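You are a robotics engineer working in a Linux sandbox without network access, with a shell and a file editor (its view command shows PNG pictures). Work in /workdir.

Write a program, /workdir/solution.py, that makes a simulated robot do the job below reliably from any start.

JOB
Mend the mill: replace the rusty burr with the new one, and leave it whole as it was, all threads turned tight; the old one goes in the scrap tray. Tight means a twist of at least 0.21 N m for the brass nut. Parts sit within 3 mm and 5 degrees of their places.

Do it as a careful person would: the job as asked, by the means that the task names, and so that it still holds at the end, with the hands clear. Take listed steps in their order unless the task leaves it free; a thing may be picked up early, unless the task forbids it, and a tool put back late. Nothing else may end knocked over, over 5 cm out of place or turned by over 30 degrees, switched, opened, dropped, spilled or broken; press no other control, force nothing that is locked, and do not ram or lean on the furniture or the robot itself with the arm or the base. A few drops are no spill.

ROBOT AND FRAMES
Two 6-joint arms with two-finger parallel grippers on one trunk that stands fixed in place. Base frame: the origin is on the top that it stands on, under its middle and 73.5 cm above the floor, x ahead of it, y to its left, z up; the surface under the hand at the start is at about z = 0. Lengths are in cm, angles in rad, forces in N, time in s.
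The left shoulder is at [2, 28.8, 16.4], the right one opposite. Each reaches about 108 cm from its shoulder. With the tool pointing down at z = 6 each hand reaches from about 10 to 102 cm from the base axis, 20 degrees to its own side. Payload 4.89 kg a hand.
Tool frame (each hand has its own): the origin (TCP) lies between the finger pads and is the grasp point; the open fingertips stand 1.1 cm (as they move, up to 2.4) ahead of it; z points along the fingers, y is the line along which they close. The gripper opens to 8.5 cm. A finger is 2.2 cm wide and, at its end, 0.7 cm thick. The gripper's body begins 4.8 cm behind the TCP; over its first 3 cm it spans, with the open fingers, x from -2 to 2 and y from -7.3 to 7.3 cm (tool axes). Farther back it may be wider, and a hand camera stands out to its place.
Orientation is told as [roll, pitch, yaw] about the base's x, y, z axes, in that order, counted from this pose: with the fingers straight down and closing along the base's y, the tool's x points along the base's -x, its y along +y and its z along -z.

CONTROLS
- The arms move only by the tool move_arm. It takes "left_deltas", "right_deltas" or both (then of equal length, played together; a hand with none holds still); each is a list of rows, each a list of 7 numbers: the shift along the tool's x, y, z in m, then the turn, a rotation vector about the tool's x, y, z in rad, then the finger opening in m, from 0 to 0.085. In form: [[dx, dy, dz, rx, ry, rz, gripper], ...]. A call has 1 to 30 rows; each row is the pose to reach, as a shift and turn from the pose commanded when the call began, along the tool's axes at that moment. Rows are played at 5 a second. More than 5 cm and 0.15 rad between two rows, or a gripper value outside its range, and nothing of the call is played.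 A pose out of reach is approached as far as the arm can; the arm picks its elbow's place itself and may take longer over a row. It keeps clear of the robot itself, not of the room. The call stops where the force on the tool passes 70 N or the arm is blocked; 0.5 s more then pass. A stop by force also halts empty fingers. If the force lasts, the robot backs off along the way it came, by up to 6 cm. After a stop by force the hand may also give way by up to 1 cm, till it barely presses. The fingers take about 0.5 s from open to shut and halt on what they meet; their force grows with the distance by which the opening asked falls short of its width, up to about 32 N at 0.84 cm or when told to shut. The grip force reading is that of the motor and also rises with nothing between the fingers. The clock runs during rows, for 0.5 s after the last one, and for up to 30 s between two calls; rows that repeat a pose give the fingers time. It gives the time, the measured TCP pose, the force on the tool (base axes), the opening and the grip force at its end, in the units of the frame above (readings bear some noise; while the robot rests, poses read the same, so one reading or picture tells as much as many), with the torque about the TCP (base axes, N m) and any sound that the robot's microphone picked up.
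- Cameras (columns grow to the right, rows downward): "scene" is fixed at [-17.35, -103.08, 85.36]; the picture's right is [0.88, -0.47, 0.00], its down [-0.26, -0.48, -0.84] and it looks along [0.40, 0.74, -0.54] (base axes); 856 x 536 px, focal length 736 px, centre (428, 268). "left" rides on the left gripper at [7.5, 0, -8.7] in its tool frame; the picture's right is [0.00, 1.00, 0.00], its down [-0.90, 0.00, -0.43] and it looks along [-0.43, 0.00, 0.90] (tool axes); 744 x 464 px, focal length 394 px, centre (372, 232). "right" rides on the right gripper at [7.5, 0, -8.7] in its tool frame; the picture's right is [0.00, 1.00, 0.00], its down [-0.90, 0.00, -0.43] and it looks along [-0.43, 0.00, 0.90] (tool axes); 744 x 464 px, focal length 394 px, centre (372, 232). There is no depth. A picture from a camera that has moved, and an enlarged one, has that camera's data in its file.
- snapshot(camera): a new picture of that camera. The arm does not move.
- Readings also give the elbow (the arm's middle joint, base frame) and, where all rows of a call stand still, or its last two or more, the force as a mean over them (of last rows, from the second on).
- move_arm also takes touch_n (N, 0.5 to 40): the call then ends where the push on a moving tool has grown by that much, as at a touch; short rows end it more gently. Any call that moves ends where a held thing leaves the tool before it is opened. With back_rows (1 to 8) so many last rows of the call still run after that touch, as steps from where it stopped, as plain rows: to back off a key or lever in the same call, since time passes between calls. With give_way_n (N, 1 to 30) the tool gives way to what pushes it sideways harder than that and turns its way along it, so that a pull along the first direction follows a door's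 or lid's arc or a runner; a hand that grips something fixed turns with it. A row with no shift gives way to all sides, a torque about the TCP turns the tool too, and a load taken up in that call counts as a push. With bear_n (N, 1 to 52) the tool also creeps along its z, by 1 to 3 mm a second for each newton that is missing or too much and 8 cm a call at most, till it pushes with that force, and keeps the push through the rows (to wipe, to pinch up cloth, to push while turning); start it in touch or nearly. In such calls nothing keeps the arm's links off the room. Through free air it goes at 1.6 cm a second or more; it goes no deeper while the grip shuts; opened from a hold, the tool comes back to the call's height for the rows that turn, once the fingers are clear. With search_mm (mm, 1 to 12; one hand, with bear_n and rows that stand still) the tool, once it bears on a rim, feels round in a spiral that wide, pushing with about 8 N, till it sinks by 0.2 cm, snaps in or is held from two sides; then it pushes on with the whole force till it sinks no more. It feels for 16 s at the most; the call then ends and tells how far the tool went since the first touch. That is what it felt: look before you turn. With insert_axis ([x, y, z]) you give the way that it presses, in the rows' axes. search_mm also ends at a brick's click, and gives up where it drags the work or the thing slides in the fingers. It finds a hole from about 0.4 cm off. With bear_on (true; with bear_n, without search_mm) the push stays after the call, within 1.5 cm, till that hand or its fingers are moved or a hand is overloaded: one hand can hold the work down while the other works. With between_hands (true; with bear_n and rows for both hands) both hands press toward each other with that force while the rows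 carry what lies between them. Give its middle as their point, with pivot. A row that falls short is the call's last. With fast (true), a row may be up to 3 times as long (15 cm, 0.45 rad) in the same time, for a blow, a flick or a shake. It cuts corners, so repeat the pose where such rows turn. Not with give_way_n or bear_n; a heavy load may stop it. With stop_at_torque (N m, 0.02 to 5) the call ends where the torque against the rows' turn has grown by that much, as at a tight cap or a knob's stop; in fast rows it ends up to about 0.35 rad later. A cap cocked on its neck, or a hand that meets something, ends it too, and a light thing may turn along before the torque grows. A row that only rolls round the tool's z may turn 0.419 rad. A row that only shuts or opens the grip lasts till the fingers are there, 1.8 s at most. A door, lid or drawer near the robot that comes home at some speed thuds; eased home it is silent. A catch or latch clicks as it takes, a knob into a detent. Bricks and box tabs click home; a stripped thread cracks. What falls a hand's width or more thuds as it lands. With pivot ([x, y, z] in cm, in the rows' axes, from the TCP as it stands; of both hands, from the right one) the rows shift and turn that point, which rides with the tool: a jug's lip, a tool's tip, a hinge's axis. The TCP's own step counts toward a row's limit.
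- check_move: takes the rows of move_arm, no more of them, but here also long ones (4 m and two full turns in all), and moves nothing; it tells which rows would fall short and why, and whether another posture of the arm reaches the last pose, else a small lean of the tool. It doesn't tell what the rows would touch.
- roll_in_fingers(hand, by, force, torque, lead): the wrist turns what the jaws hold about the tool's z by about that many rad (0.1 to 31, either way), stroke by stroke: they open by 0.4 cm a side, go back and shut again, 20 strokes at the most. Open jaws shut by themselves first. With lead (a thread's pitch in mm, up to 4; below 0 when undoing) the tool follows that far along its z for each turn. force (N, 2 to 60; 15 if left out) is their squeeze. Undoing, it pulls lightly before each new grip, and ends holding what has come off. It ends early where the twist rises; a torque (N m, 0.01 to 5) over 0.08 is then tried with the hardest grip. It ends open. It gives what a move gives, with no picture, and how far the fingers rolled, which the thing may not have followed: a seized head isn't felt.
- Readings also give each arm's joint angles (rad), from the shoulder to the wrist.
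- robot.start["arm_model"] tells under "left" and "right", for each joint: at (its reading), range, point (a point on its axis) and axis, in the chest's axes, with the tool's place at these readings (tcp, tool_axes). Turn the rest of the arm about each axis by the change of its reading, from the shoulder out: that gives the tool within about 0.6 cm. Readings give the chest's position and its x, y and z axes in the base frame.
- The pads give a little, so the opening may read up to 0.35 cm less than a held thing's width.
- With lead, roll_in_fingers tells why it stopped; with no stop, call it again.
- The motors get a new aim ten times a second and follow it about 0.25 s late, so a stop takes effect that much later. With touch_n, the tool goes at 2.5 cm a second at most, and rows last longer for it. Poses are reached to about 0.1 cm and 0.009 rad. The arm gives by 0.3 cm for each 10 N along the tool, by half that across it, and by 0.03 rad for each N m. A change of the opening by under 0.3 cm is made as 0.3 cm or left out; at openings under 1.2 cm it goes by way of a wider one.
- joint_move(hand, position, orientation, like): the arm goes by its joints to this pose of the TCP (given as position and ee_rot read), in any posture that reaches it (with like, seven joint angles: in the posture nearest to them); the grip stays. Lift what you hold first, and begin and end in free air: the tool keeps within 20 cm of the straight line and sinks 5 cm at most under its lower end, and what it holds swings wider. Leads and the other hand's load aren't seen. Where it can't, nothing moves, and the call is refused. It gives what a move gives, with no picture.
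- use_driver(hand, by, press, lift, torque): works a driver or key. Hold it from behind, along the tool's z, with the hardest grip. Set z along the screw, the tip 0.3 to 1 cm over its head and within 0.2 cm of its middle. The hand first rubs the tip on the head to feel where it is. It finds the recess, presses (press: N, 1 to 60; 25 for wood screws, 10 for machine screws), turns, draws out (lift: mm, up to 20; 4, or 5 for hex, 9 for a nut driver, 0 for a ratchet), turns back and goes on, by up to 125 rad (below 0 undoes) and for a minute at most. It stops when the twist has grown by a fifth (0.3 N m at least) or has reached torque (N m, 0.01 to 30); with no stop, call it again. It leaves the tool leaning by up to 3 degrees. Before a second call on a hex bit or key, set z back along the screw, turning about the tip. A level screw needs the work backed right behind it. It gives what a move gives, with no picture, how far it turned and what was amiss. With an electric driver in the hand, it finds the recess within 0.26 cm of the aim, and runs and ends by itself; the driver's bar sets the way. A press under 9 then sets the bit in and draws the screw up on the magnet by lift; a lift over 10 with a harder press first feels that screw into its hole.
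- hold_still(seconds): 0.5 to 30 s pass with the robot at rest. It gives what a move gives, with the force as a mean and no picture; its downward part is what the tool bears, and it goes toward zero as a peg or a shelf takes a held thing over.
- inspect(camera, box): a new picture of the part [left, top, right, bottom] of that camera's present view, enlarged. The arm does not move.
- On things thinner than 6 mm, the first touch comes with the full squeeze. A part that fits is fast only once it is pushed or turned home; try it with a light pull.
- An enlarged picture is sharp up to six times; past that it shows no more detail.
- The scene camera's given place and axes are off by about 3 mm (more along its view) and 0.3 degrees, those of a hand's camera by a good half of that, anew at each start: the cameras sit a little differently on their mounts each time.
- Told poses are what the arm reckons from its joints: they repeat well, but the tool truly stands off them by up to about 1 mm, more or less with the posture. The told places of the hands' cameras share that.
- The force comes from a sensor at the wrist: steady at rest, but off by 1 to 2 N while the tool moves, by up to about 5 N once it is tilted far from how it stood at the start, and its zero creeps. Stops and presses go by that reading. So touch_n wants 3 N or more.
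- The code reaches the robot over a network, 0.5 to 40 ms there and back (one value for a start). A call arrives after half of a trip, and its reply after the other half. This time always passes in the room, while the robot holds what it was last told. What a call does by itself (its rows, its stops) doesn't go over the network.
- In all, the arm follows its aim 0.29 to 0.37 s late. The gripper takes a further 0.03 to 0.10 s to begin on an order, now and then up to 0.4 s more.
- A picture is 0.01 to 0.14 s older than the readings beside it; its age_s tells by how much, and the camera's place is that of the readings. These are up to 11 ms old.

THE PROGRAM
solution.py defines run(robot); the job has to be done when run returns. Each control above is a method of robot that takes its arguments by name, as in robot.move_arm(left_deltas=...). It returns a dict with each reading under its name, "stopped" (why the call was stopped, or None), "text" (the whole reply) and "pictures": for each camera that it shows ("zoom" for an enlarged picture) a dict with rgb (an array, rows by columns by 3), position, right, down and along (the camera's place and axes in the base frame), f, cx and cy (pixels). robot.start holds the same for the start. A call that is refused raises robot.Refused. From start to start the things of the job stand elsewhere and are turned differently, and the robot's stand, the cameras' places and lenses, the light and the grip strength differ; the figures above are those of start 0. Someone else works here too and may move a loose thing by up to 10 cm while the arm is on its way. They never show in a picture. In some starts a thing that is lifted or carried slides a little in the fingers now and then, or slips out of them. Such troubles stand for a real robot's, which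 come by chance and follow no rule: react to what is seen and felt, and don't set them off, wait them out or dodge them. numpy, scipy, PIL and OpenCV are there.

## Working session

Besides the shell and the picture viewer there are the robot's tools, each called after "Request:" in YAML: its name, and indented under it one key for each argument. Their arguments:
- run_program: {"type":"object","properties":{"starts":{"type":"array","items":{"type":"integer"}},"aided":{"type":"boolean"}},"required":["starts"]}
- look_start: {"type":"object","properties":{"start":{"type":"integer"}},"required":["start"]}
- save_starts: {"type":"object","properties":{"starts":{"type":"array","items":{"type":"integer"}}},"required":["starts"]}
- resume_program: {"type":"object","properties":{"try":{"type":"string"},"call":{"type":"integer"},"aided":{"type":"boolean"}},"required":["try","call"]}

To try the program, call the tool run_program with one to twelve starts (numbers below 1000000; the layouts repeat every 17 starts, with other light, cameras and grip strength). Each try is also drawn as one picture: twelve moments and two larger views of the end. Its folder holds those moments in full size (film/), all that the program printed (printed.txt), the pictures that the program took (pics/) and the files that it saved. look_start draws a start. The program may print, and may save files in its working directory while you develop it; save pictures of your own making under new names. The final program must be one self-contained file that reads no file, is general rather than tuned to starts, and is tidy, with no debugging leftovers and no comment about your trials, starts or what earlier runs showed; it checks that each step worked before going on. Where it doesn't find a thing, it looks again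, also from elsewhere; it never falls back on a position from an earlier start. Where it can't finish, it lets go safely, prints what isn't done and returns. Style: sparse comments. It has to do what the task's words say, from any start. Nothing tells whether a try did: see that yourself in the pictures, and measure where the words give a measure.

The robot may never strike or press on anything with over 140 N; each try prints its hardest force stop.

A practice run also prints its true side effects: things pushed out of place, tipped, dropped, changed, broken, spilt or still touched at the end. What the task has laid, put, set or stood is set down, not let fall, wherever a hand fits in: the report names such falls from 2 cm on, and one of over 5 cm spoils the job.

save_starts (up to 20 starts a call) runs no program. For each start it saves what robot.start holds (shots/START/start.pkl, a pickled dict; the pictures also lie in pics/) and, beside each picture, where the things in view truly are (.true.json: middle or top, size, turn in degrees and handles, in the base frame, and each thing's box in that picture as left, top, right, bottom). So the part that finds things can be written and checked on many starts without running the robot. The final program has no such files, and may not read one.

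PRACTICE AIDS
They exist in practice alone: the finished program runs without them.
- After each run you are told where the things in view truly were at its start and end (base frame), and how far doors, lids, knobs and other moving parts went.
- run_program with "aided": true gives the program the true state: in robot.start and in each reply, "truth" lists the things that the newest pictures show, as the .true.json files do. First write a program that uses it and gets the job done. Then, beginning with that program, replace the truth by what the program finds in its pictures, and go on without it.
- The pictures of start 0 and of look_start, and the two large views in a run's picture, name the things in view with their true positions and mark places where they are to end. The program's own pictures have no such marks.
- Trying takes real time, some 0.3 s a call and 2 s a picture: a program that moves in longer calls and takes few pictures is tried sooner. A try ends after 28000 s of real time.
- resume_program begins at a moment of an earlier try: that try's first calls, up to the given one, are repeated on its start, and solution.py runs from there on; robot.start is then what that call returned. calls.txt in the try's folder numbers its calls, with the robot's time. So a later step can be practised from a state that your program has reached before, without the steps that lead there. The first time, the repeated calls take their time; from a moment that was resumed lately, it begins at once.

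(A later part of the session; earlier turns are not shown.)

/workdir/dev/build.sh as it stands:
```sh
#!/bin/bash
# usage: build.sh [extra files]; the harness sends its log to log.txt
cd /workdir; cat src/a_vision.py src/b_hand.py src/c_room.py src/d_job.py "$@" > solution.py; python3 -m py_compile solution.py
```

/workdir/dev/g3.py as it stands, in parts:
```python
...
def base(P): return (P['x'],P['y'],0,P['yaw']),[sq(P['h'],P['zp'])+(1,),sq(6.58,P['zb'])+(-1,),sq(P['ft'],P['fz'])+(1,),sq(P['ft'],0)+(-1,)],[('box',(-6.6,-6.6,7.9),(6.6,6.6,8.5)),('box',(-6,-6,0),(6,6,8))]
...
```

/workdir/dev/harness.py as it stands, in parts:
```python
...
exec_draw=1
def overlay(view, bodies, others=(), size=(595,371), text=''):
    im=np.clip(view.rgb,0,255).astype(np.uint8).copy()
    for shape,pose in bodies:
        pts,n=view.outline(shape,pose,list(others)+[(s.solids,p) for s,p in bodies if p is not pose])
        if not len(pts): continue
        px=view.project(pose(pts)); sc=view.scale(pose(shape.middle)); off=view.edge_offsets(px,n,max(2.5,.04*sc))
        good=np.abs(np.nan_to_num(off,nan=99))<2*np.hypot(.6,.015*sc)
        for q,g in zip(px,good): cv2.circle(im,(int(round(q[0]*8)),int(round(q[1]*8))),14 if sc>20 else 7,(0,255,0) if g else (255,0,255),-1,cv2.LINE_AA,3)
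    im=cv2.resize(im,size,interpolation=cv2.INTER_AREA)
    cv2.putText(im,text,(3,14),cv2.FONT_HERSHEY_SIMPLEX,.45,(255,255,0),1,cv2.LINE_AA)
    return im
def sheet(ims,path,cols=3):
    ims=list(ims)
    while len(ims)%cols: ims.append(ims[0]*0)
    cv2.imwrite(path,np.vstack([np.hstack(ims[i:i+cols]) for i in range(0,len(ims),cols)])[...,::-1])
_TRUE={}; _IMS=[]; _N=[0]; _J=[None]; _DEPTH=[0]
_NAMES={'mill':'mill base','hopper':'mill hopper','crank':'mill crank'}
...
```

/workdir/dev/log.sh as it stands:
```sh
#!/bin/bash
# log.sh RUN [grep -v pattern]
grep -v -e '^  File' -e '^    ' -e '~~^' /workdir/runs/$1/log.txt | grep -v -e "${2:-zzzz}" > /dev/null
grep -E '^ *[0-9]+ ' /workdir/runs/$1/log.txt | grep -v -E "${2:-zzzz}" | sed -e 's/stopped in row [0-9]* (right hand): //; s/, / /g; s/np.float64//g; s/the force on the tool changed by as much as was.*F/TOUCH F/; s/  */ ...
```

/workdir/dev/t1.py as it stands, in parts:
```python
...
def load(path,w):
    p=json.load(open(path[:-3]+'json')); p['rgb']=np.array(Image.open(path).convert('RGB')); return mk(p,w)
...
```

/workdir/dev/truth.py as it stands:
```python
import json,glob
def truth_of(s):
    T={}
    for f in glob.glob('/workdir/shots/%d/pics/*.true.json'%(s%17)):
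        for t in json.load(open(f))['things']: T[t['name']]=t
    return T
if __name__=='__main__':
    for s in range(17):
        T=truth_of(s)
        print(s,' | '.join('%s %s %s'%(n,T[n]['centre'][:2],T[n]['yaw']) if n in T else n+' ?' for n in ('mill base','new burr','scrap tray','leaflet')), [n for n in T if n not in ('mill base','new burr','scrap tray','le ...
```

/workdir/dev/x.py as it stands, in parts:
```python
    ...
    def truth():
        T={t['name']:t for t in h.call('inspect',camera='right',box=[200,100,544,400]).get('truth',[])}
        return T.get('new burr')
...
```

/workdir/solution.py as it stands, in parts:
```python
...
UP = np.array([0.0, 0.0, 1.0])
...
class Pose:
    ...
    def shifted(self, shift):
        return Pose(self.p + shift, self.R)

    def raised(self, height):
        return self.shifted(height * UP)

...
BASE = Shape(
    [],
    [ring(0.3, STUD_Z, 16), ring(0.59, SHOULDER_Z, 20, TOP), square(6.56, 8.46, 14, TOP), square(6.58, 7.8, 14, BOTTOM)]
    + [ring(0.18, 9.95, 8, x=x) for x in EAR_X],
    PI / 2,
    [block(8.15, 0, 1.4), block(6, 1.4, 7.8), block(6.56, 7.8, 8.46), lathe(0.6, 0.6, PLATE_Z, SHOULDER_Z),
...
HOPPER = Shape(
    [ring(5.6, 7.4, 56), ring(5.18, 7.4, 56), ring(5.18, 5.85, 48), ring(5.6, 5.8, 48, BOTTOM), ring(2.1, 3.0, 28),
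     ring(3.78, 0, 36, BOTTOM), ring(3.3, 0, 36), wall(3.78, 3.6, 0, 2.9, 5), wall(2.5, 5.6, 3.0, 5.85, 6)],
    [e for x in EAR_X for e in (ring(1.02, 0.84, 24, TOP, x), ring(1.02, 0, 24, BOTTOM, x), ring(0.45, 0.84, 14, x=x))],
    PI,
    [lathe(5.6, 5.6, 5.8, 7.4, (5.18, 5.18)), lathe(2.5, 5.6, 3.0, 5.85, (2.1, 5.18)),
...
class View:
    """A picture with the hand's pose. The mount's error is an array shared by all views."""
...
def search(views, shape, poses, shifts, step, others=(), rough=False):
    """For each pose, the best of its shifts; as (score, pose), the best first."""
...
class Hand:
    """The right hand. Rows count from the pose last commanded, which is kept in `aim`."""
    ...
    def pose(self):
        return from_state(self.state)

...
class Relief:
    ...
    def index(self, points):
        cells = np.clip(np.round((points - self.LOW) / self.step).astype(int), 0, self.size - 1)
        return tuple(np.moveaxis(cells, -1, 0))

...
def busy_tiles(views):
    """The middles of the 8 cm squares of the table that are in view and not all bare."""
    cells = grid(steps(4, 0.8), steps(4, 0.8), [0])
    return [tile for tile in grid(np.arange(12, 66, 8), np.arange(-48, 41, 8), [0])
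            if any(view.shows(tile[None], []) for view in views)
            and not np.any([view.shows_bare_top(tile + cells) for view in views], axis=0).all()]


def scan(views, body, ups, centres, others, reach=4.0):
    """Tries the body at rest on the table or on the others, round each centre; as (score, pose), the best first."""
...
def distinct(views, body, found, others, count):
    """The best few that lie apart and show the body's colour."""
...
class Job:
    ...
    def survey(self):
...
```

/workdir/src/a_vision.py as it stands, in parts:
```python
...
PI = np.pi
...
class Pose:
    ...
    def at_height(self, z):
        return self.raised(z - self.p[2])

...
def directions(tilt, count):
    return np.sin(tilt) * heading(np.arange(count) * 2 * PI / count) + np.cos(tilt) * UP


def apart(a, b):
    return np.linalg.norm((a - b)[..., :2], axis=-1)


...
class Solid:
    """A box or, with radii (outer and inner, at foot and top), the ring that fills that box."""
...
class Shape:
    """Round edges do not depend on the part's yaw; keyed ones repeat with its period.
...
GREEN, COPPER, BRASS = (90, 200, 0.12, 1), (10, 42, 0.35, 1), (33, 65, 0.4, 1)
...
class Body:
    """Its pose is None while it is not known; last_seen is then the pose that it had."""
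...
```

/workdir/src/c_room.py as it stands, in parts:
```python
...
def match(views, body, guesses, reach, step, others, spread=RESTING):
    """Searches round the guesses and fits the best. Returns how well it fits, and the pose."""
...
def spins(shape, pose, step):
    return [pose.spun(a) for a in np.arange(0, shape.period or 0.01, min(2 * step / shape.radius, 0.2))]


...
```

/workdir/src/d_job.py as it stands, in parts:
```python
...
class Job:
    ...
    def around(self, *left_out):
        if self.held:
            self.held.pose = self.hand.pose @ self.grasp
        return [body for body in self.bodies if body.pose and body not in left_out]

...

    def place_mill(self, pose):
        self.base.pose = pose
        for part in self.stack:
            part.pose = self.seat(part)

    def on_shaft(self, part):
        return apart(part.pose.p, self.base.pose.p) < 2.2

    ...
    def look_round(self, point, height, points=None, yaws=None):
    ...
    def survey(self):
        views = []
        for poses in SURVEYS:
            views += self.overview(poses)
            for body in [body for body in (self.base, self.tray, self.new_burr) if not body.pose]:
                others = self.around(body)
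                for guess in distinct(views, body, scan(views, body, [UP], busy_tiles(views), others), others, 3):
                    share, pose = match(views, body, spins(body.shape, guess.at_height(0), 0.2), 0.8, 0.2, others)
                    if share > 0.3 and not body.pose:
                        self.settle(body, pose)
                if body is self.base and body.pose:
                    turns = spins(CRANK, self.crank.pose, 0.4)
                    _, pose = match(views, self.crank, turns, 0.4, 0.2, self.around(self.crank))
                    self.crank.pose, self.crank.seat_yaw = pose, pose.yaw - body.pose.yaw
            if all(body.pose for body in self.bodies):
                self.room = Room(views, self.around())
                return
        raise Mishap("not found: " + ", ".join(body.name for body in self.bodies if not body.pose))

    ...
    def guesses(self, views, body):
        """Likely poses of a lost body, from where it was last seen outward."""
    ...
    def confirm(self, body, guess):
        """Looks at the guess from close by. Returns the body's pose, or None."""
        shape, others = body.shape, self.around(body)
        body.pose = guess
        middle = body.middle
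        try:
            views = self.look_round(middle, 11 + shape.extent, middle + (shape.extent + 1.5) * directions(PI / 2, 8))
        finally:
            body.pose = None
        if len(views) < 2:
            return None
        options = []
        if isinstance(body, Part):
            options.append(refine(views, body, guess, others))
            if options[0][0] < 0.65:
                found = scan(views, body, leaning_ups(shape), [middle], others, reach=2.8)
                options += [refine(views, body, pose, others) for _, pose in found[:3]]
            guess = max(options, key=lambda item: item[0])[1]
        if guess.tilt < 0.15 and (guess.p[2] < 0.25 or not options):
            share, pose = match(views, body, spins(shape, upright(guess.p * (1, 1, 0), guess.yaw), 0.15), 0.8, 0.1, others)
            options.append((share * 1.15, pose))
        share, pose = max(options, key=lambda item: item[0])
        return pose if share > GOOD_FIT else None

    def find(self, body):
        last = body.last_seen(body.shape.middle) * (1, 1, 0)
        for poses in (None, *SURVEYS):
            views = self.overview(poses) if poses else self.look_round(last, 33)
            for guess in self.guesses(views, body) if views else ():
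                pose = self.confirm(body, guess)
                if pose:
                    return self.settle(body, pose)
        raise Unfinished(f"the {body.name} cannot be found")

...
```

```bash
cd /workdir; cat dev/t3.py; ls runs/022_start12 runs/022_start12/pics | head -40; cat dev/base.py | head -70
```

```text
import pickle,json,time,sys
exec(open('solution.py').read().split('# ================= dev')[0]); exec(open('dev/truth.py').read().split('if __name__')[0])
class R: pass
for s in [0, 1, 2, 3, 4, 5, 7, 10, 12, 13, 14, 15]:
    err=np.zeros(6)
    V=[View(p,Pose(hp,hR),w,err) for p,hp,hR,w in pickle.load(open('runs/015_start%d/survey.pkl'%s,'rb'))][:3]
    Hand.__init__=lambda h,r:None
    j=Job(None); j.overview=lambda p:V
    t=time.time()
    try: j.survey()
    except Mishap as e: print(e)
    T=truth_of(s)
    print(s,'t%.1f'%(time.time()-t),*['%s %s %.0f'%(n[:9],np.round(b.middle[:2]-T[n]['centre'][:2],1),np.degrees(wrap(b.pose.yaw-np.radians(T[n]['yaw']),b.shape.period))) for b,n in ((j.base,'mill base'),(j.crank,'mill crank'),(j.tray,'scrap tray'),(j.new_burr,'new burr')) if b.pose and n in T])
runs/022_start12:
calls.txt
film
film.png
log.txt
pics
printed.txt
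solution.py
state_1.pk
state_22.pk
state_29.pk
state_44.pk
state_51.pk
state_63.pk
state_7.pk

runs/022_start12/pics:
000_left.json
000_left.png
000_right.json
000_right.png
000_scene.json
000_scene.png
004_right.json
004_right.png
006_right.json
006_right.png
008_right.json
008_right.png
012_right.json
012_right.png
016_right.json
016_right.png
019_right.json
019_right.png
023_right.json
023_right.png
030_right.json
030_right.png
032_right.json
import numpy as np, cv2, pickle
from scipy.spatial.transform import Rotation as Rot
R0=np.diag([-1.,1.,-1.]); Z=np.array([0,0,1.]); pi=np.pi
def rot(rpy): return Rot.from_euler('xyz',rpy).as_matrix()@R0
def orient(yaw,tilt=(0,0)): return Rot.from_euler('xyz',[tilt[0],tilt[1],yaw]).as_matrix()@R0
def wrap(a): return (a+pi)%(2*pi)-pi
def dirv(a): return np.array([np.cos(a),np.sin(a),0])
class Arm:
    def __init__(s,bot,side): s.bot=bot; s.side=side; s.grip=8.5; s.sync()
    def get(s,k): return np.array(s.bot.last[s.side+'_'+k])
    p=property(lambda s:s.get('position')); R=property(lambda s:rot(s.get('ee_rot')))
    F=property(lambda s:s.get('contact_force')); T=property(lambda s:s.get('torque')); w=property(lambda s:float(s.get('gripper_width')))
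    def sync(s):
        q=s.get('joint angles'); e=s.get('ee_rot'); g=(q[0]-q[6])*(1 if s.side=='right' else -1)
        s.cp=s.p; s.yaw=g+wrap(e[2]-g); s.tilt=e[:2]
    def go(s,p=None,yaw=None,tilt=None,grip=None,step=4.0,turn=0.14,hold=0,**kw):
        if grip is not None: s.grip=grip
        tgt=np.r_[s.cp if p is None else p, s.tilt if tilt is None else tilt, s.yaw if yaw is None else yaw]
        while True:
            cur=np.r_[s.cp,s.tilt,s.yaw]; d=tgt-cur; cR=orient(s.yaw,s.tilt)
            n=max(1,int(np.ceil(max(np.linalg.norm(d[:3])/step,(np.linalg.norm(d[3:5])+abs(d[5]))/turn))))
            m=min(n,30-hold,max(1,int(2.9/max(abs(d[5])/n,1e-6))))
            rows=[]
            for k in range(1,m+1):
                q=cur+d*k/n
                rows.append([*(cR.T@(q[:3]-s.cp)/100),*Rot.from_matrix(cR.T@orient(q[5],q[3:5])).as_rotvec(),s.grip/100])
            rows+= [rows[-1]]*hold
            o=s.bot.call('move_arm',**{s.side+'_deltas':[[float(x) for x in q] for q in rows]},**kw)
            s.cp=q[:3]; s.tilt=q[3:5]; s.yaw=q[5]
            if 'out of reach' in o['text']: raise RuntimeError(o['text'])
            if o['stopped'] and 'on the row' in o['text'] and 'bear_n' not in kw and d[:3]@d[:3]>1e-6:
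                q=cur+d*((s.p-cur[:3])@d[:3])/(d[:3]@d[:3]); s.cp=q[:3]; s.tilt=q[3:5]; s.yaw=q[5]
            elif o['stopped'] or 'bear_n' in kw: s.sync()
            if s.bot.verbose: print('      err mm',np.round((s.p-s.cp)*10,1),'mrad',np.round(Rot.from_matrix(s.R@orient(s.yaw,s.tilt).T).as_rotvec()*1e3))
            if m==n or o['stopped']: return o
    def up(s,z,**kw): return s.go(np.r_[s.cp[:2],z],**kw)
    def snap(s): return s.bot.call('snapshot',camera=s.side)['pictures'][s.side]
class Bot:
    def __init__(s,robot):
        s.robot=robot; s.last=dict(robot.start); s.L=Arm(s,'left'); s.Rr=Arm(s,'right'); s.verbose=True; s.mute='left_'
    def call(s,name,**kw):
        o=getattr(s.robot,name)(**kw); s.last.update(o)
        if s.verbose:
            print('>>',name,{k:v for k,v in kw.items() if 'deltas' not in k},'pics',list(o.get('pictures',{})))
            print('   '+' | '.join(l for l in o['text'].split('\n') if not any(x in l for x in ('chest','elbow','joint angles','joints allow',s.mute))).replace('right_','').replace('contact_',''))
        return o
def truth(o): return {t['name']:t for t in o.get('truth',[])}
def tr(b,*names,cam='scene'):
    T=truth(b.call('snapshot',camera=cam))
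    for n in names:
        if n in T: print('   TRUE',n,T[n]['centre'],T[n]['yaw'],T[n]['tilt'],T[n]['foot_top_z'])
    return T
def zoom(b,side,P,half):
    A=b.L if side=='left' else b.Rr
    c=A.p+A.R@np.array([7.5,0,-8.7]); d=A.R.T@(np.array(P)-c)
    z=d@[-0.427,0,0.904]; u=372+394.3*d[1]/z; v=232+394.3*(d@[-0.904,0,-0.427])/z; h=394.3*half/z
    return b.call('inspect',camera=side,box=[int(max(0,u-h*1.6)),int(max(0,v-h)),int(min(744,u+h*1.6)),int(min(464,v+h))])['pictures']['zoom']
LOG=[]
def keep(b,pic,tag):
    LOG.append(dict(tag=tag,pic=pic,last={k:v for k,v in b.last.items() if k not in('pictures','text','arm_model')}))
    pickle.dump(LOG,open('log.pkl','wb'))
def view(b,P,dist,az,el,half,tag):
    A=b.Rr; tilt=(0,np.radians(el-64.6)); R=orient(az,tilt); al=R@[-0.43,0,0.903]
    p=np.array(P)-al*dist-R@[7.54,0,-8.74]
    A.up(max(A.cp[2],p[2],28)); A.go(np.r_[p[:2],A.cp[2]],az,tilt); A.go(p,hold=1)
    keep(b,zoom(b,'right',P,half),tag)
```

```bash
cd /workdir; cat > dev/t4.py <<'E'
import pickle,json,time,sys
exec(open('solution.py').read().split('# ================= dev')[0]); exec(open('dev/truth.py').read().split('if __name__')[0])
H=open('dev/harness.py').read(); exec(H[H.index('def overlay'):H.index('_TRUE={}')])
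s=12
err=np.zeros(6)
V=[View(p,Pose(hp,hR),w,err) for p,hp,hR,w in pickle.load(open('runs/015_start%d/survey.pkl'%s,'rb'))][:3]
Hand.__init__=lambda h,r:None
j=Job(None); j.overview=lambda p:V
j.survey()
T=truth_of(s)
print(j.base.pose.p,T['mill base']['centre'])
sheet([overlay(v,[(BASE,j.base.pose),(HOPPER,j.hopper.pose)],size=(744,464)) for v in V[1:]],'pics/t4.jpg',2)
for g in distinct(V,j.base,scan(V,j.base,[UP],busy_tiles(V),[]),[],3): print(g.p,g.yaw)
for dy in np.arange(-1.5,1,.25):
    p=j.base.pose.shifted([0,dy,0])
    print(dy,[round(search(V,BASE,[p],np.zeros((1,3)),st)[0][0],2) for st in (.2,.4,.7)],[round(search(V,HOPPER,[p.raised(8.5)],np.zeros((1,3)),st,rough=True)[0][0],2) for st in (.2,.4,.7)])
E
python3 dev/t4.py
```

```text
[ 3.80234422e+01 -2.71797610e+00  2.75539215e-05] [38.3, -1.7, 10.3]
[35.3 -2.1  0. ] 0.0
[38.8 -3.5  0. ] 1.3089969389957472
[38.8  0.   0. ] 0.3926990816987242
-1.5 [np.float64(0.12), np.float64(0.12), np.float64(0.14)] [np.float64(0.08), np.float64(0.14), np.float64(0.17)]
-1.25 [np.float64(0.15), np.float64(0.15), np.float64(0.15)] [np.float64(0.09), np.float64(0.16), np.float64(0.19)]
-1.0 [np.float64(0.15), np.float64(0.16), np.float64(0.15)] [np.float64(0.11), np.float64(0.18), np.float64(0.23)]
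-0.75 [np.float64(0.16), np.float64(0.15), np.float64(0.15)] [np.float64(0.14), np.float64(0.22), np.float64(0.27)]
-0.5 [np.float64(0.13), np.float64(0.15), np.float64(0.15)] [np.float64(0.19), np.float64(0.28), np.float64(0.33)]
-0.25 [np.float64(0.16), np.float64(0.17), np.float64(0.16)] [np.float64(0.25), np.float64(0.35), np.float64(0.39)]
0.0 [np.float64(0.19), np.float64(0.19), np.float64(0.17)] [np.float64(0.3), np.float64(0.42), np.float64(0.46)]
0.25 [np.float64(0.15), np.float64(0.15), np.float64(0.18)] [np.float64(0.38), np.float64(0.49), np.float64(0.53)]
0.5 [np.float64(0.14), np.float64(0.16), np.float64(0.2)] [np.float64(0.44), np.float64(0.56), np.float64(0.58)]
0.75 [np.float64(0.28), np.float64(0.27), np.float64(0.23)] [np.float64(0.56), np.float64(0.62), np.float64(0.62)]
```

View /workdir/pics/t4.jpg

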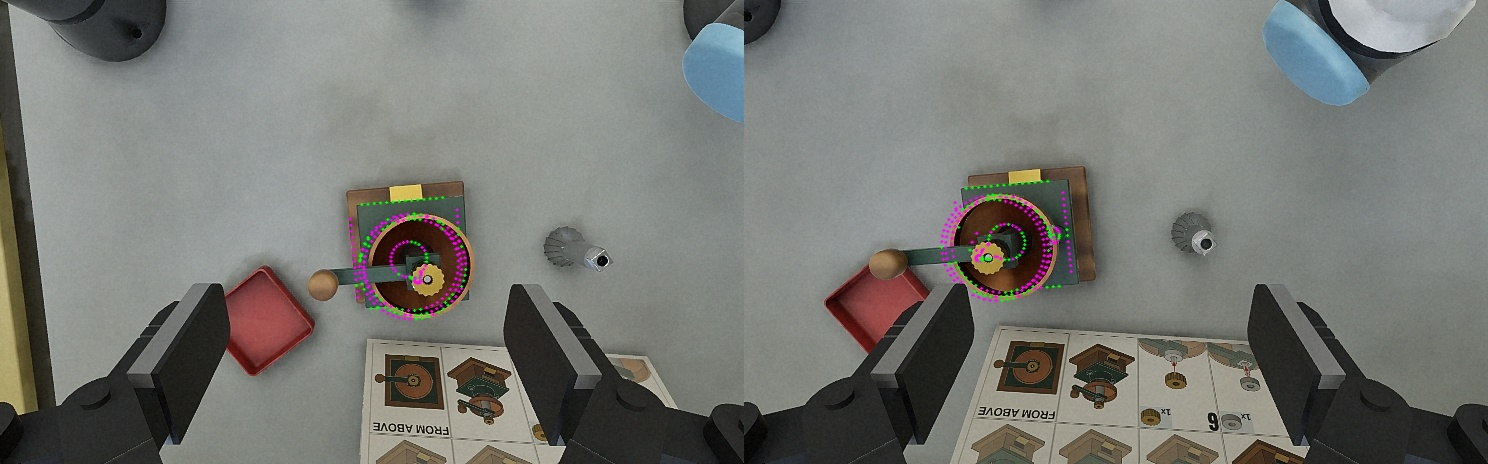

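```bash
cd /workdir; python3 - <<'E'
import re
p='src/d_job.py'; s=open(p).read()
s=s.replace('''    def place_mill(self, pose):''','''    def outward(self, body):
        """The body as it looks; the mill has the round outlines of its parts on it."""
        if body is not self.base:
            return body
        parts = [(part.shape, part.seat_z * UP) for part in self.stack if part.shape.round]
        edges = [shape.edges[~shape.keyed] + np.r_[lift, np.zeros(9)] for shape, lift in parts]
        solids = [Solid(solid.low + lift, solid.high + lift, solid.radii) for shape, lift in parts
                  for solid in shape.solids if solid.low[0] == -solid.high[0]]
        whole = Body(body.name, Shape([], [BASE.edges, *edges], PI / 2, BASE.solids + solids, [BASE.patch]), GREEN)
        whole.last_seen = body.last_seen
        return whole

    def place_mill(self, pose):''')
s=s.replace('''                others = self.around(body)
                for guess in distinct(views, body, scan(views, body, [UP], busy_tiles(views), others), others, 3):
                    share, pose = match(views, body, spins(body.shape, guess.at_height(0), 0.2), 0.8, 0.2, others)''','''                sought, others = self.outward(body), self.around(body)
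                for guess in distinct(views, sought, scan(views, sought, [UP], busy_tiles(views), others), others, 3):
                    share, pose = match(views, sought, spins(body.shape, guess.at_height(0), 0.2), 0.8, 0.2, others)''')
s=s.replace('''        last = body.last_seen(body.shape.middle) * (1, 1, 0)
        for poses''','''        sought, last = self.outward(body), body.last_seen(body.shape.middle) * (1, 1, 0)
        for poses''')
s=s.replace('''            for guess in self.guesses(views, body) if views else ():
                pose = self.confirm(body, guess)''','''            for guess in self.guesses(views, sought) if views else ():
                pose = self.confirm(sought, guess)''')
s=s.replace('''        body.pose = guess
        middle = body.middle
        try:
            views = self.look_round(middle, 11 + shape.extent, middle + (shape.extent + 1.5) * directions(PI / 2, 8))
        finally:
            body.pose = None
''','''        middle = guess(shape.middle)
        frame = middle + (shape.extent + 1.5) * directions(PI / 2, 8)
        self.bodies.append(Body("guess", shape, body.colour, guess))
        try:
            views = self.look_round(middle, 11 + shape.extent, frame)
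        finally:
            self.bodies.pop()
''')
s=s.replace('''        return apart(part.pose.p, self.base.pose.p) < 2.2''','''        return bool(apart(part.pose.p, self.base.pose.p) < 2.2)''')
open(p,'w').write(s)
E
dev/build.sh dev/harness.py; python3 dev/t3.py
```

```text
0 t12.9 mill base [-0.3  0.3] -0 mill cran [-0.3  0.3] 0 new burr [-0.4  0.3] 1
1 t12.3 mill base [ 0.4 -0.1] -1 mill cran [ 0.4 -0.3] -2 scrap tra [0.1 0.2] -1 new burr [ 0.3 -0.1] 1
2 t12.0 mill base [ 0.1 -0. ] 0 mill cran [ 0.1 -0. ] 0 new burr [0.  0.1] 1
3 t12.5 mill base [-0.2  0.1] -0 mill cran [-0.3  0.1] -1 scrap tra [-0.4  0.4] -0 new burr [-0.3  0.1] 1
4 t16.6 mill base [-0.1  0.3] -1 mill cran [-0.1  0.1] -0 scrap tra [-0.   0.2] 0 new burr [-0.2  0.1] -2
5 t16.4 mill base [ 0.1 -0. ] -0 mill cran [ 0.1 -0. ] 0 scrap tra [0.  0.1] 0 new burr [ 0.1 -0.1] 0
7 t16.2 mill base [-0.2 -0.2] -0 mill cran [-0.2 -0.1] 0 scrap tra [-0.3  0.1] -0 new burr [-0.2 -0.1] 0
10 t13.1 mill base [-0.1 -0.1] -0 mill cran [-0.1 -0.1] 0 scrap tra [-0.2  0.1] -0 new burr [-0.1 -0.1] 1
12 t13.6 mill base [-0.4 -0.1] -0 mill cran [-0.5 -0.2] -1 scrap tra [-0.7  0. ] 0 new burr [-0.4 -0.1] -6
13 t13.3 mill base [-0.3  0.1] 1 mill cran [-0.2  0.1] 1 scrap tra [-0.3 -0.1] -1 new burr [-0.2  0.2] 1
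14 t12.8 mill base [0.2 0.4] 0 mill cran [-0.   0.3] 0 scrap tra [0. 0.] -0 new burr [0.1 0.1] -4
15 t15.8 mill base [0. 0.] -0 mill cran [-0.1  0. ] 1 new burr [-0.  0.] 1
```

Request:
run_program:
  starts: [0,3,12,22]
  aided: true

```text
start 0: the program ran to its end; ended at 840 s after 513 calls; force stops 0; side effects: none; picture: runs/023_start0/film.png
truly, at the start (base frame, cm): mill base middle [26.7, 7.1, 10.3], turned -138.0 degrees; new burr middle [41.5, -14.7, 4.9], turned 68.0 degrees; mill hopper middle [26.7, 7.1, 12.2], turned -138.0 degrees; mill crank middle [23.1, 3.9, 18.9], turned -138.0 degrees; spacer middle [26.7, 7.1, 18.8], turned -138.0 degrees; brass nut middle [26.7, 7.1, 20.1], turned -138.0 degrees; rusty burr middle [26.7, 7.1, 13.4], turned -138.0 degrees; mill scrap top [35.6, -28.1, 0.4], turned -105.0 degrees; leaflet middle [61.5, 6.7, 13.3], turned -94.0 degrees
truly, at the end (base frame, cm): mill base middle [26.7, 7.1, 10.3], turned -138.0 degrees; new burr middle [26.6, 7.1, 13.4], turned 42.0 degrees; mill hopper middle [26.7, 7.1, 12.2], turned -138.0 degrees; mill crank middle [23.0, 3.9, 18.9], turned -139.0 degrees; spacer middle [26.8, 7.0, 18.8], turned -91.0 degrees; brass nut middle [26.7, 7.1, 20.1], turned 113.0 degrees; rusty burr middle [35.6, -28.1, 5.3], turned -137.0 degrees; mill scrap top [35.6, -28.1, 0.4], turned -105.0 degrees; leaflet middle [61.5, 6.7, 13.3], turned -94.0 degrees

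start 3: the program ran to its end; ended at 483 s after 290 calls; force stops 0; side effects: mill crank is still touched; picture: runs/023_start3/film.png
truly, at the start (base frame, cm): mill base middle [38.5, 16.4, 10.3], turned -66.0 degrees; new burr middle [23.2, -0.8, 4.9], turned -173.0 degrees; mill hopper middle [38.5, 16.4, 12.2], turned -66.0 degrees; mill crank middle [40.5, 12.0, 18.9], turned -66.0 degrees; spacer middle [38.5, 16.4, 18.8], turned -66.0 degrees; brass nut middle [38.5, 16.4, 20.1], turned -66.0 degrees; rusty burr middle [38.5, 16.4, 13.4], turned -66.0 degrees; mill scrap top [42.6, -13.2, 0.4], turned -89.0 degrees; scrap tray middle [42.6, -13.2, 1.4], turned -89.0 degrees
truly, at the end (base frame, cm): mill base middle [38.5, 16.4, 10.3], turned -66.0 degrees; new burr middle [38.5, 16.3, 13.4], turned -157.0 degrees; mill hopper middle [38.5, 16.3, 12.2], turned 114.0 degrees; mill crank middle [40.7, 11.4, 25.9], turned -67.0 degrees; spacer middle [25.9, -12.0, 0.5], turned -66.0 degrees; brass nut middle [24.0, 12.1, 0.9], turned 69.0 degrees; rusty burr middle [42.7, -13.1, 5.3], turned -66.0 degrees; mill scrap top [42.6, -13.2, 0.4], turned -89.0 degrees; leaflet middle [65.8, 8.1, 13.3], turned -92.0 degrees; scrap tray middle [42.6, -13.2, 1.4], turned -89.0 degrees

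start 12: the program ran to its end; ended at 632 s after 385 calls; force stops 0; side effects: none; picture: runs/023_start12/film.png
truly, at the start (base frame, cm): mill base middle [38.3, -1.7, 10.3], turned -85.0 degrees; new burr middle [39.0, 21.0, 4.9], turned -50.0 degrees; mill hopper middle [38.4, -1.7, 12.2], turned -85.0 degrees; mill crank middle [38.8, -6.4, 18.9], turned -85.0 degrees; spacer middle [38.4, -1.7, 18.8], turned -85.0 degrees; brass nut middle [38.4, -1.7, 20.1], turned -85.0 degrees; rusty burr middle [38.4, -1.7, 13.4], turned -85.0 degrees; mill scrap top [49.8, -23.3, 0.4], turned -52.0 degrees; scrap tray middle [49.8, -23.3, 1.4], turned -52.0 degrees; leaflet middle [63.8, 12.7, 13.3], turned -94.0 degrees
truly, at the end (base frame, cm): mill base middle [38.3, -1.7, 10.3], turned -85.0 degrees; new burr middle [38.4, -1.6, 13.4], turned -84.0 degrees; mill hopper middle [38.4, -1.6, 12.2], turned -85.0 degrees; mill crank middle [38.9, -6.4, 18.9], turned -84.0 degrees; spacer middle [38.4, -1.6, 18.8], turned -88.0 degrees; brass nut middle [38.4, -1.7, 20.1], turned 6.0 degrees; rusty burr middle [49.8, -23.3, 5.3], turned -85.0 degrees; mill scrap top [49.8, -23.3, 0.4], turned -52.0 degrees; leaflet middle [63.8, 12.7, 13.3], turned -94.0 degrees; scrap tray middle [49.8, -23.3, 1.4], turned -52.0 degrees

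start 22: the program ran to its end; ended at 861 s after 661 calls; force stops 0; side effects: none; picture: runs/023_start22/film.png
truly, at the start (base frame, cm): mill base middle [24.8, 7.6, 10.3], turned -143.0 degrees; new burr middle [46.9, 7.1, 4.9], turned 46.0 degrees; mill hopper middle [24.8, 7.6, 12.2], turned -143.0 degrees; mill crank middle [21.0, 4.7, 18.9], turned -143.0 degrees; spacer middle [24.8, 7.6, 18.8], turned -143.0 degrees; brass nut middle [24.8, 7.6, 20.1], turned -143.0 degrees; rusty burr middle [24.8, 7.6, 13.4], turned -143.0 degrees; mill scrap top [36.1, -24.2, 0.4], turned -77.0 degrees; scrap tray middle [36.1, -24.2, 1.4], turned -77.0 degrees; leaflet middle [64.1, 4.8, 13.3], turned -94.0 degrees
truly, at the end (base frame, cm): mill base middle [24.8, 7.6, 10.3], turned -143.0 degrees; new burr middle [24.8, 7.6, 13.4], turned 36.0 degrees; mill hopper middle [24.8, 7.6, 12.2], turned -143.0 degrees; mill crank middle [20.9, 4.7, 18.9], turned -144.0 degrees; spacer middle [24.9, 7.6, 18.8], turned -99.0 degrees; brass nut middle [24.8, 7.6, 20.1], turned 88.0 degrees; rusty burr middle [35.8, -24.3, 5.3], turned -141.0 degrees; mill scrap top [36.1, -24.2, 0.4], turned -77.0 degrees; leaflet middle [64.1, 4.8, 13.3], turned -94.0 degrees; scrap tray middle [36.1, -24.2, 1.4], turned -77.0 degrees
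```

```bash
cd /workdir; dev/log.sh 023_start12 'align|check ' 150 | head -120
```

```text
 1 == survey t=0 
 7 == calibrate t=10 
 19 mount [0.301 0.182 0.022] [-2.9 -0.2 0.5] [0.83 0.94 0.88 0.87] [38.25 -1.72 0.00] yaw 95.0 crank -85.1 TRUE [38.3 -1.7] y-85.0 t0 z0.0
 19 == take brass nut t=40 
 22 mill q0.78 [38.25 -1.74 0.00] y95.0 t0.0 TRUE [38.3 -1.7] y-85.0 t0 z0.0 #0
 23 brass nut q0.76 [38.27 -1.71 19.30] y106.2 t0.0 TRUE [38.4 -1.7] y-85.0 t0 z19.3 #1
 29 grip w 3.04 F [-0.2 0.5 0.3]
 32 stop: TOUCH; the [38.34 -1.68 21.93] F [0.1 0.2 -0.6] w 3.04
 36 grip w 3.16 F [ 0.3 -0.5 -0.1]
 39 stop: TOUCH; the [38.39 -1.68 22.08] F [-0.4 -0.5 -0.4] w 3.16
 43 grip w 3.07 F [-0.4 0.3 0.4]
 46 stop: TOUCH; the [38.35 -1.7 22.18] F [-0.9 0.4 -1.6] w 3.04
 50 grip w 3.16 F [ 0.4 0.3 -0.3]
 53 stop: TOUCH; the [38.36 -1.68 22.25] F [-0.3 0.3 -0.8] w 3.16
 57 grip w 3.13 F [0.5 0.2 1.1]
 60 stop: TOUCH; the [38.37 -1.69 22.44] F [-0.7 -0.3 -0.5] w 3.13
 64 grip w 3.13 F [0.2 0.1 1.1]
 67 stop: TOUCH; the [38.39 -1.68 22.48] F [-0.6 -0.3 -1.0] w 3.07
 72 grip w 3.16 F [-0.6 0.3 2.3]
 75 stop: TOUCH; the [38.38 -1.71 22.67] F [-0.3 -0.1 -0.3] w 3.16
 79 grip w 3.04 F [ 0.1 -1.2 0.4]
 84 brass nut q0.69 [38.25 -1.74 23.58] y-121.1 t0.2 grasp [0.10 -0.01 -2.64] rpy[0.1 0.1 47.9] TRUE [38.4 -1.7] y-132.0 t0 z23.6 #2
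 84 == lay_aside brass nut t=153 
 87 brass nut q0.68 [22.13 10.04 2.06] y-121.1 t0.2 grasp [0.10 -0.01 -2.64] rpy[0.0 0.1 47.9] TRUE [22.3 10.1] y-132.0 t0 z2.1 #3
 89 stop: TOUCH; the [22.22 9.99 2.6] F [0.6 0.0 0.6] w 3.04
 92 brass nut q0.76 [22.13 9.95 -0.00] y-121.0 t0.0 TRUE [22.2 10.0] y-132.0 t0 z0.0 #4
 92 == take spacer t=163 
 95 mill q0.67 [38.28 -1.74 0.00] y95.0 t0.0 TRUE [38.3 -1.7] y-85.0 t0 z0.0 #5
 96 spacer q0.73 [38.31 -1.72 18.35] y-83.0 t0.0 TRUE [38.4 -1.7] y-85.0 t5 z18.3 #6
 99 grip w 2.85 F [ 0.4 -0.7 0.6]
 101 spacer q0.89 [38.27 -1.71 23.68] y-82.5 t4.1 grasp [0.09 0.01 -2.49] rpy[1.2 4.0 -134.3] TRUE [38.3 -1.7] y-84.0 t5 z23.6 #7
 101 == lay_aside spacer t=177 
 104 spacer q0.86 [20.01 -2.05 1.97] y-82.8 t0.6 grasp [0.10 0.02 -2.50] rpy[1.1 4.4 -134.5] TRUE [20.1 -2.0] y-84.0 t1 z2.0 #8
 106 stop: TOUCH; the [20.04 -1.87 2.48] F [-0.2 0.6 1.3] w 2.85
 109 spacer q0.82 [20.00 -2.06 -0.00] y-81.4 t0.0 TRUE [20.1 -2.0] y-84.0 t0 z0.0 #9
 109 == take crank t=186 
 112 mill q0.75 [38.28 -1.72 0.00] y94.5 t0.0 TRUE [38.3 -1.7] y-85.0 t0 z0.0 #10
 113 crank q0.78 [38.23 -1.69 16.95] y-84.6 t0.0 TRUE [38.8 -6.5] y-85.0 t5 z16.1 #11
 116 grip w 1.61 F [-0.5 -1.2 0.5]
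 118 crank q0.84 [38.26 -1.70 23.75] y-84.5 t4.7 grasp [4.18 -0.01 -2.42] rpy[1.4 4.6 -179.8] TRUE [38.8 -6.5] y-85.0 t5 z22.7 #12
 118 == lay_aside crank t=200 
 121 crank q0.86 [34.92 -18.32 1.96] y-129.5 t0.3 grasp [4.19 0.01 -2.43] rpy[1.4 4.9 -179.8] TRUE [32.0 -22.0] y-130.0 t1 z1.9 #13
 123 stop: TOUCH; the [32.59 -21.36 2.83] F [0.5 -0.3 -0.5] w 1.61
 126 crank q0.87 [35.06 -18.34 -0.00] y-129.7 t0.0 TRUE [32.1 -21.9] y-130.0 t0 z0.0 #14
 126 == take hopper t=210 
 129 mill q0.78 [38.28 -1.74 0.00] y95.0 t0.0 TRUE [38.3 -1.7] y-85.0 t0 z0.0 #15
 130 hopper q0.92 [38.30 -1.73 8.50] y96.5 t0.0 TRUE [38.4 -1.7] y-85.0 t0 z8.5 #16
 134 grip w 0.56 F [-2. -0.4 0.1]
 136 hopper q0.87 [38.29 -1.79 23.62] y95.0 t0.8 grasp [-0.01 -5.28 -8.38] rpy[0.7 0.4 -1.4] TRUE [38.4 -1.7] y-85.0 t1 z23.5 #17
 136 == lay_aside hopper t=229 
 139 hopper q0.88 [20.11 -11.84 1.96] y-40.0 t0.5 grasp [-0.01 -5.24 -8.39] rpy[1.0 0.4 -1.3] TRUE [20.2 -11.8] y140.0 t1 z1.8 #18
 141 stop: TOUCH; the [23.5 -7.7 8.3] F [-0.1 -0.5 -3.1] w 0.56
 144 hopper q0.88 [19.99 -11.98 0.00] y-40.0 t0.0 TRUE [20.1 -11.9] y140.0 t0 z0.0 #19
 144 == scrap rusty burr t=240 
 144 == take rusty burr t=240 
 147 mill q0.89 [38.24 -1.75 0.00] y95.0 t0.0 TRUE [38.3 -1.7] y-85.0 t0 z0.0 #20
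 148 rusty burr q0.75 [38.31 -1.72 8.50] y-84.2 t0.0 TRUE [38.4 -1.7] y-85.0 t0 z8.5 #21
 152 grip w 3.04 F [-1.2 -0.5 0.1]
 154 rusty burr q0.73 [38.28 -1.76 23.66] y-84.6 t0.0 grasp [0.05 0.01 -8.30] rpy[-0.1 0.1 -135.5] TRUE [38.4 -1.7] y-85.0 t0 z23.6 #22
 157 scrap tray q0.71 [49.66 -23.31 -0.00] y128.0 t0.0 TRUE [49.8 -23.3] y-52.0 t0 z0.0 #23
 159 rusty burr q0.73 [49.65 -23.30 2.43] y-84.7 t0.1 grasp [0.06 0.01 -8.28] rpy[-0.0 0.2 -135.5] TRUE [49.7 -23.3] y-85.0 t0 z2.3 #24
 161 stop: TOUCH; the [49.73 -23.32 8.75] F [0.2 -0.4 -2.5] w 3.04
 164 rusty burr q0.78 [49.71 -23.30 0.40] y-85.7 t0.0 TRUE [49.8 -23.3] y-85.0 t0 z0.4 #25
 164 == mount new burr t=272 
 164 == take new burr t=272 
 167 new burr q0.84 [38.87 20.91 0.00] y39.1 t0.0 TRUE [39.0 21.0] y-50.0 t0 z0.0 #26
 170 grip w 3.07 F [-0.6 -0.1 0.2]
 172 new burr q0.77 [38.81 20.91 2.97] y38.5 t0.1 grasp [-0.02 0.00 -8.25] rpy[0.1 -0.0 -0.4] TRUE [38.9 20.9] y-50.0 t0 z3.0 #27
 175 mill q0.85 [38.24 -1.75 0.00] y95.0 t0.0 TRUE [38.3 -1.7] y-85.0 t0 z0.0 #28
 176 new burr q0.79 [38.22 -1.71 23.65] y4.8 t0.1 grasp [0.01 -0.00 -8.25] rpy[0.0 -0.3 -0.5] TRUE [38.3 -1.7] y-84.0 t0 z23.6 #29
 186 stop: TOUCH; the [38.41 -1.65 16.76] F [-0.1 -0.3 -3.5] w 3.07
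 189 mill q0.90 [38.25 -1.73 0.00] y95.0 t0.0 TRUE [38.3 -1.7] y-85.0 t0 z0.0 #30
 190 new burr q0.81 [38.27 -1.71 8.50] y-83.8 t0.0 TRUE [38.4 -1.7] y-84.0 t0 z8.5 #31
 190 == mount hopper t=312 
 190 == take hopper t=312 
 193 hopper q0.87 [19.99 -11.96 0.00] y-40.3 t0.0 TRUE [20.1 -11.9] y140.0 t0 z0.0 #32
 196 grip w 0.56 F [ 0.2 -0.1 -0.1]
 198 hopper q0.90 [20.05 -11.82 2.98] y-40.2 t1.0 grasp [-0.01 -5.29 -8.30] rpy[0.7 0.3 0.2] TRUE [20.1 -11.8] y140.0 t1 z2.9 #33
 201 mill q0.78 [38.26 -1.75 0.00] y95.1 t0.0 TRUE [38.3 -1.7] y-85.0 t0 z0.0 #34
 202 hopper q0.87 [38.27 -1.86 23.69] y94.7 t0.1 grasp [-0.01 -5.26 -8.33] rpy[1.0 0.3 0.0] TRUE [38.4 -1.8] y-85.0 t0 z23.7 #35
 207 stop: TOUCH; the [32.89 -2.16 16.76] F [0.4 0.5 -2.6] w 0.56
 210 mill q0.74 [38.30 -1.71 0.00] y95.0 t0.0 TRUE [38.3 -1.7] y-85.0 t0 z0.0 #36
 211 hopper q0.89 [38.30 -1.68 8.50] y105.2 t0.0 TRUE [38.4 -1.6] y-85.0 t0 z8.5 #37
 211 !! check_resting Mishap the hopper is not where it was
 211 == recover t=345 
 214 == find hopper t=349 
 232 guess [38.3 -1.7 12.2] t0 -> ok cpu 31
 232 hopper q0.95 [38.25 -1.71 8.48] y-84.9 t0.2 TRUE [38.4 -1.6] y-85.0 t0 z8.5 #38
 232 == mount crank t=375 
 232 == take crank t=375 
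 235 crank q0.87 [35.05 -18.33 -0.00] y-129.7 t0.0 TRUE [32.1 -21.9] y-130.0 t0 z0.0 #39
 238 grip w 1.61 F [-0.2 -1. 0.6]
 240 crank q0.83 [34.96 -18.35 3.02] y-129.6 t0.0 grasp [4.21 0.01 -2.51] rpy[0.2 -0.0 -179.9] TRUE [32.0 -22.0] y-130.0 t0 z3.0 #40
 243 mill q0.59 [38.27 -1.64 0.00] y94.9 t0.0 TRUE [38.3 -1.7] y-85.0 t0 z0.0 #41
 244 crank q0.84 [38.37 -1.77 23.73] y-83.8 t0.5 grasp [4.19 0.02 -2.50] rpy[-0.1 -0.2 -180.0] TRUE [39.0 -6.4] y-84.0 t0 z23.7 #42
 248 stop: TOUCH; the [38.84 -5.76 19.41] F [-0.6 -1.4 0.5] w 1.61
 251 mill q0.66 [38.30 -1.73 0.00] y94.9 t0.0 TRUE [38.3 -1.7] y-85.0 t0 z0.0 #43
 252 crank q0.75 [38.31 -1.63 16.95] y-83.5 t0.0 TRUE [38.9 -6.5] y-84.0 t5 z16.0 #44
 252 == mount spacer t=403 
 252 == take spacer t=403 
 255 spacer q0.87 [19.97 -2.04 -0.00] y-83.0 t0.0 TRUE [20.1 -2.0] y-84.0 t0 z0.0 #45
 258 grip w 2.79 F [ 0.4 -0.1 -0.5]
 260 spacer q0.87 [20.00 -2.06 2.99] y-82.8 t0.4 grasp [-0.00 -0.00 -2.53] rpy[-0.4 -0.1 -135.1] TRUE [20.0 -2.0] y-84.0 t0 z3.0 #46
 263 mill q0.67 [38.26 -1.77 0.00] y95.0 t0.0 TRUE [38.3 -1.7] y-85.0 t0 z0.0 #47
 264 spacer q0.87 [38.27 -1.76 23.68] y-85.4 t0.3 grasp [-0.01 -0.01 -2.52] rpy[-0.4 -0.2 -135.1] TRUE [38.3 -1.7] y-87.0 t0 z23.7 #48
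 266 stop: TOUCH; the [38.35 -1.66 20.88] F [-0.2 0.8 1.7] w 2.79
 269 mill q0.70 [38.27 -1.71 0.00] y95.0 t0.0 TRUE [38.3 -1.7] y-85.0 t0 z0.0 #49
 270 spacer q0.74 [38.33 -1.69 18.35] y-82.2 t0.0 TRUE [38.4 -1.7] y-87.0 t5 z18.3 #50
 270 == mount brass nut t=425 
 270 == take brass nut t=425 
 273 brass nut q0.75 [22.12 9.94 -0.00] y-120.9 t0.0 TRUE [22.2 10.0] y-132.0 t0 z0.0 #51
 276 grip w 3.07 F [-0.3 -0.5 0.4]
 278 brass nut q0.68 [22.14 9.85 2.95] y-121.8 t0.7 grasp [0.06 -0.01 -2.50] rpy[-0.3 -0.6 -90.9] TRUE [22.2 9.9] y-133.0 t1 z3.0 #52
 282 mill q0.58 [38.32 -1.73 0.00] y95.0 t0.0 TRUE [38.3 -1.7] y-85.0 t0 z0.0 #53
 283 brass nut q0.70 [38.26 -1.77 23.74] y50.0 t0.1 grasp [0.06 -0.01 -2.50] rpy[-0.3 -0.6 -91.0] TRUE [38.4 -1.8] y39.0 t0 z23.8 #54
 285 stop: TOUCH; the [38.42 -1.71 22.46] F [-0.2 -0.2 0.5] w 3.04
 291 mill q0.74 [38.29 -1.69 0.00] y94.8 t0.0 TRUE [38.3 -1.7] y-85.0 t0 z0.0 #55
 292 brass nut q0.74 [38.27 -1.72 19.90] y100.9 t0.0 TRUE [38.4 -1.7] y135.0 t0 z19.9 #56
 292 == tighten brass nut t=460 
 295 mill q0.70 [38.26 -1.73 0.00] y95.0 t0.0 TRUE [38.3 -1.7] y-85.0 t0 z0.0 #57
```

```bash
cd /workdir; dev/log.sh 023_start3 'align|check ' 200 | tail -50
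```

```text
 177 mill q0.78 [38.54 16.33 0.00] y113.8 t0.0 TRUE [38.5 16.4] y-66.0 t0 z0.0 #28
 178 new burr q0.76 [38.61 16.38 23.58] y24.2 t0.2 grasp [0.06 0.03 -8.24] rpy[0.5 -0.4 -44.0] TRUE [38.6 16.4] y-157.0 t0 z23.5 #29
 183 stop: TOUCH; the [38.53 16.4 16.75] F [0.3 -0.4 -1.8] w 3.04
 186 mill q0.87 [38.55 16.34 0.00] y113.9 t0.0 TRUE [38.5 16.4] y-66.0 t0 z0.0 #30
 187 new burr q0.75 [38.55 16.31 8.50] y-70.7 t0.0 TRUE [38.5 16.3] y-157.0 t0 z8.5 #31
 187 !! check_resting Mishap the new burr is not where it was
 187 == recover t=319 
 190 == find new burr t=323 
 208 guess [38.5 16.3 13.4] t0 -> ok cpu 27
 208 new burr q0.83 [38.58 16.29 8.45] y23.0 t0.1 TRUE [38.5 16.3] y-157.0 t0 z8.5 #32
 208 == mount hopper t=349 
 208 == take hopper t=349 
 212 hopper q0.87 [37.94 -31.92 0.00] y-21.5 t0.0 TRUE [37.9 -31.9] y159.0 t0 z0.0 #33
 216 grip w 0.56 F [ 0.4 0.1 -0.1]
 218 hopper q0.87 [38.02 -31.84 2.97] y-21.0 t0.5 grasp [0.02 -5.28 -8.35] rpy[0.6 -0.0 0.5] TRUE [38.0 -31.9] y159.0 t0 z2.9 #34
 221 mill q0.80 [38.56 16.41 0.00] y113.8 t0.0 TRUE [38.5 16.4] y-66.0 t0 z0.0 #35
 222 hopper q0.90 [38.85 16.49 23.15] y-64.1 t1.2 grasp [-0.05 -5.12 -8.85] rpy[1.8 0.4 2.6] TRUE [38.7 16.4] y116.0 t1 z23.0 #36
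 228 stop: TOUCH; the [43.62 18.37 17.22] F [0.3 -0.5 -1.8] w 0.56
 231 mill q0.74 [38.59 16.38 0.00] y113.8 t0.0 TRUE [38.5 16.4] y-66.0 t0 z0.0 #37
 232 hopper q0.86 [38.60 16.34 8.50] y119.3 t0.0 TRUE [38.5 16.3] y114.0 t0 z8.5 #38
 232 !! check_resting Mishap the hopper is not where it was
 232 == recover t=389 
 235 == find hopper t=394 
 253 guess [38.6 16.4 12.2] t0 -> ok cpu 36
 253 hopper q0.94 [38.59 16.33 8.47] y-65.7 t0.1 TRUE [38.5 16.3] y114.0 t0 z8.5 #39
 253 == mount crank t=419 
 253 == take crank t=419 
 256 crank q0.86 [53.67 -23.58 0.00] y-110.9 t0.0 TRUE [52.0 -28.0] y-111.0 t0 z0.0 #40
 259 grip w 1.59 F [-0.2 -0.6 0.2]
 261 crank q0.85 [53.65 -23.57 2.98] y-111.1 t0.2 grasp [4.19 0.02 -2.49] rpy[-0.3 0.1 179.9] TRUE [51.9 -28.0] y-111.0 t0 z3.0 #41
 264 mill q0.63 [38.88 15.68 0.00] y113.7 t0.0 TRUE [38.5 16.4] y-66.0 t0 z0.0 #42
 265 crank q0.84 [38.60 16.35 23.75] y-66.7 t1.1 grasp [4.17 0.02 -2.48] rpy[-1.1 -0.2 179.7] TRUE [40.5 12.0] y-66.0 t0 z23.7 #43
 267 stop: TOUCH; the [40.53 12.01 22.81] F [-1.0 2.3 -3.1] w 1.59
 267 !! mount Mishap the crank met something
 267 == recover t=444 
 269 == lay_aside crank t=448 try 2
 272 crank q0.84 [53.70 -23.54 2.17] y-110.6 t0.9 grasp [4.20 0.01 -2.49] rpy[-0.5 0.1 179.8] TRUE [52.0 -28.0] y-110.0 t1 z2.1 #44
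 274 stop: TOUCH; the [52.24 -27.47 2.52] F [0.6 -0.5 0.6] w 1.59
 277 crank q0.87 [53.76 -23.61 0.00] y-111.0 t0.0 TRUE [52.0 -28.0] y-111.0 t0 z0.0 #45
 277 == mount crank t=460 try 2
 277 == take crank t=460 try 2
 281 crank q0.84 [53.76 -23.60 -0.00] y-110.7 t0.0 TRUE [52.0 -28.0] y-111.0 t0 z0.0 #46
 284 grip w 1.59 F [ 0.3 -1.1 0.7]
 286 crank q0.87 [53.75 -23.62 3.02] y-110.9 t1.8 grasp [-4.11 0.00 -2.44] rpy[-0.9 1.3 -0.1] TRUE [52.0 -28.0] y-111.0 t0 z3.0 #47
 289 mill q0.30 [38.69 16.08 0.00] y113.2 t0.0 TRUE [38.5 16.4] y-66.0 t0 z0.0 #48
 289 !! check_mill Mishap the mill is not where it was
 289 == recover t=481 try 2
 290 !! lift AttributeError 'NoneType' object has no attribute 'p'
 290 CRASH on.py" line 1612 in run / try: _run(_Robot(robot)) / ~~~~^^^^^^^^^^^^^^^ / File "solution.py" line 1481 in run / Job(robot).work() / ~~~~~~~~~~~~~~~^^ / File "solution.py" line 1541 in g / 
 290 end; tight False t=483 real 715 s cpu 37 s
```

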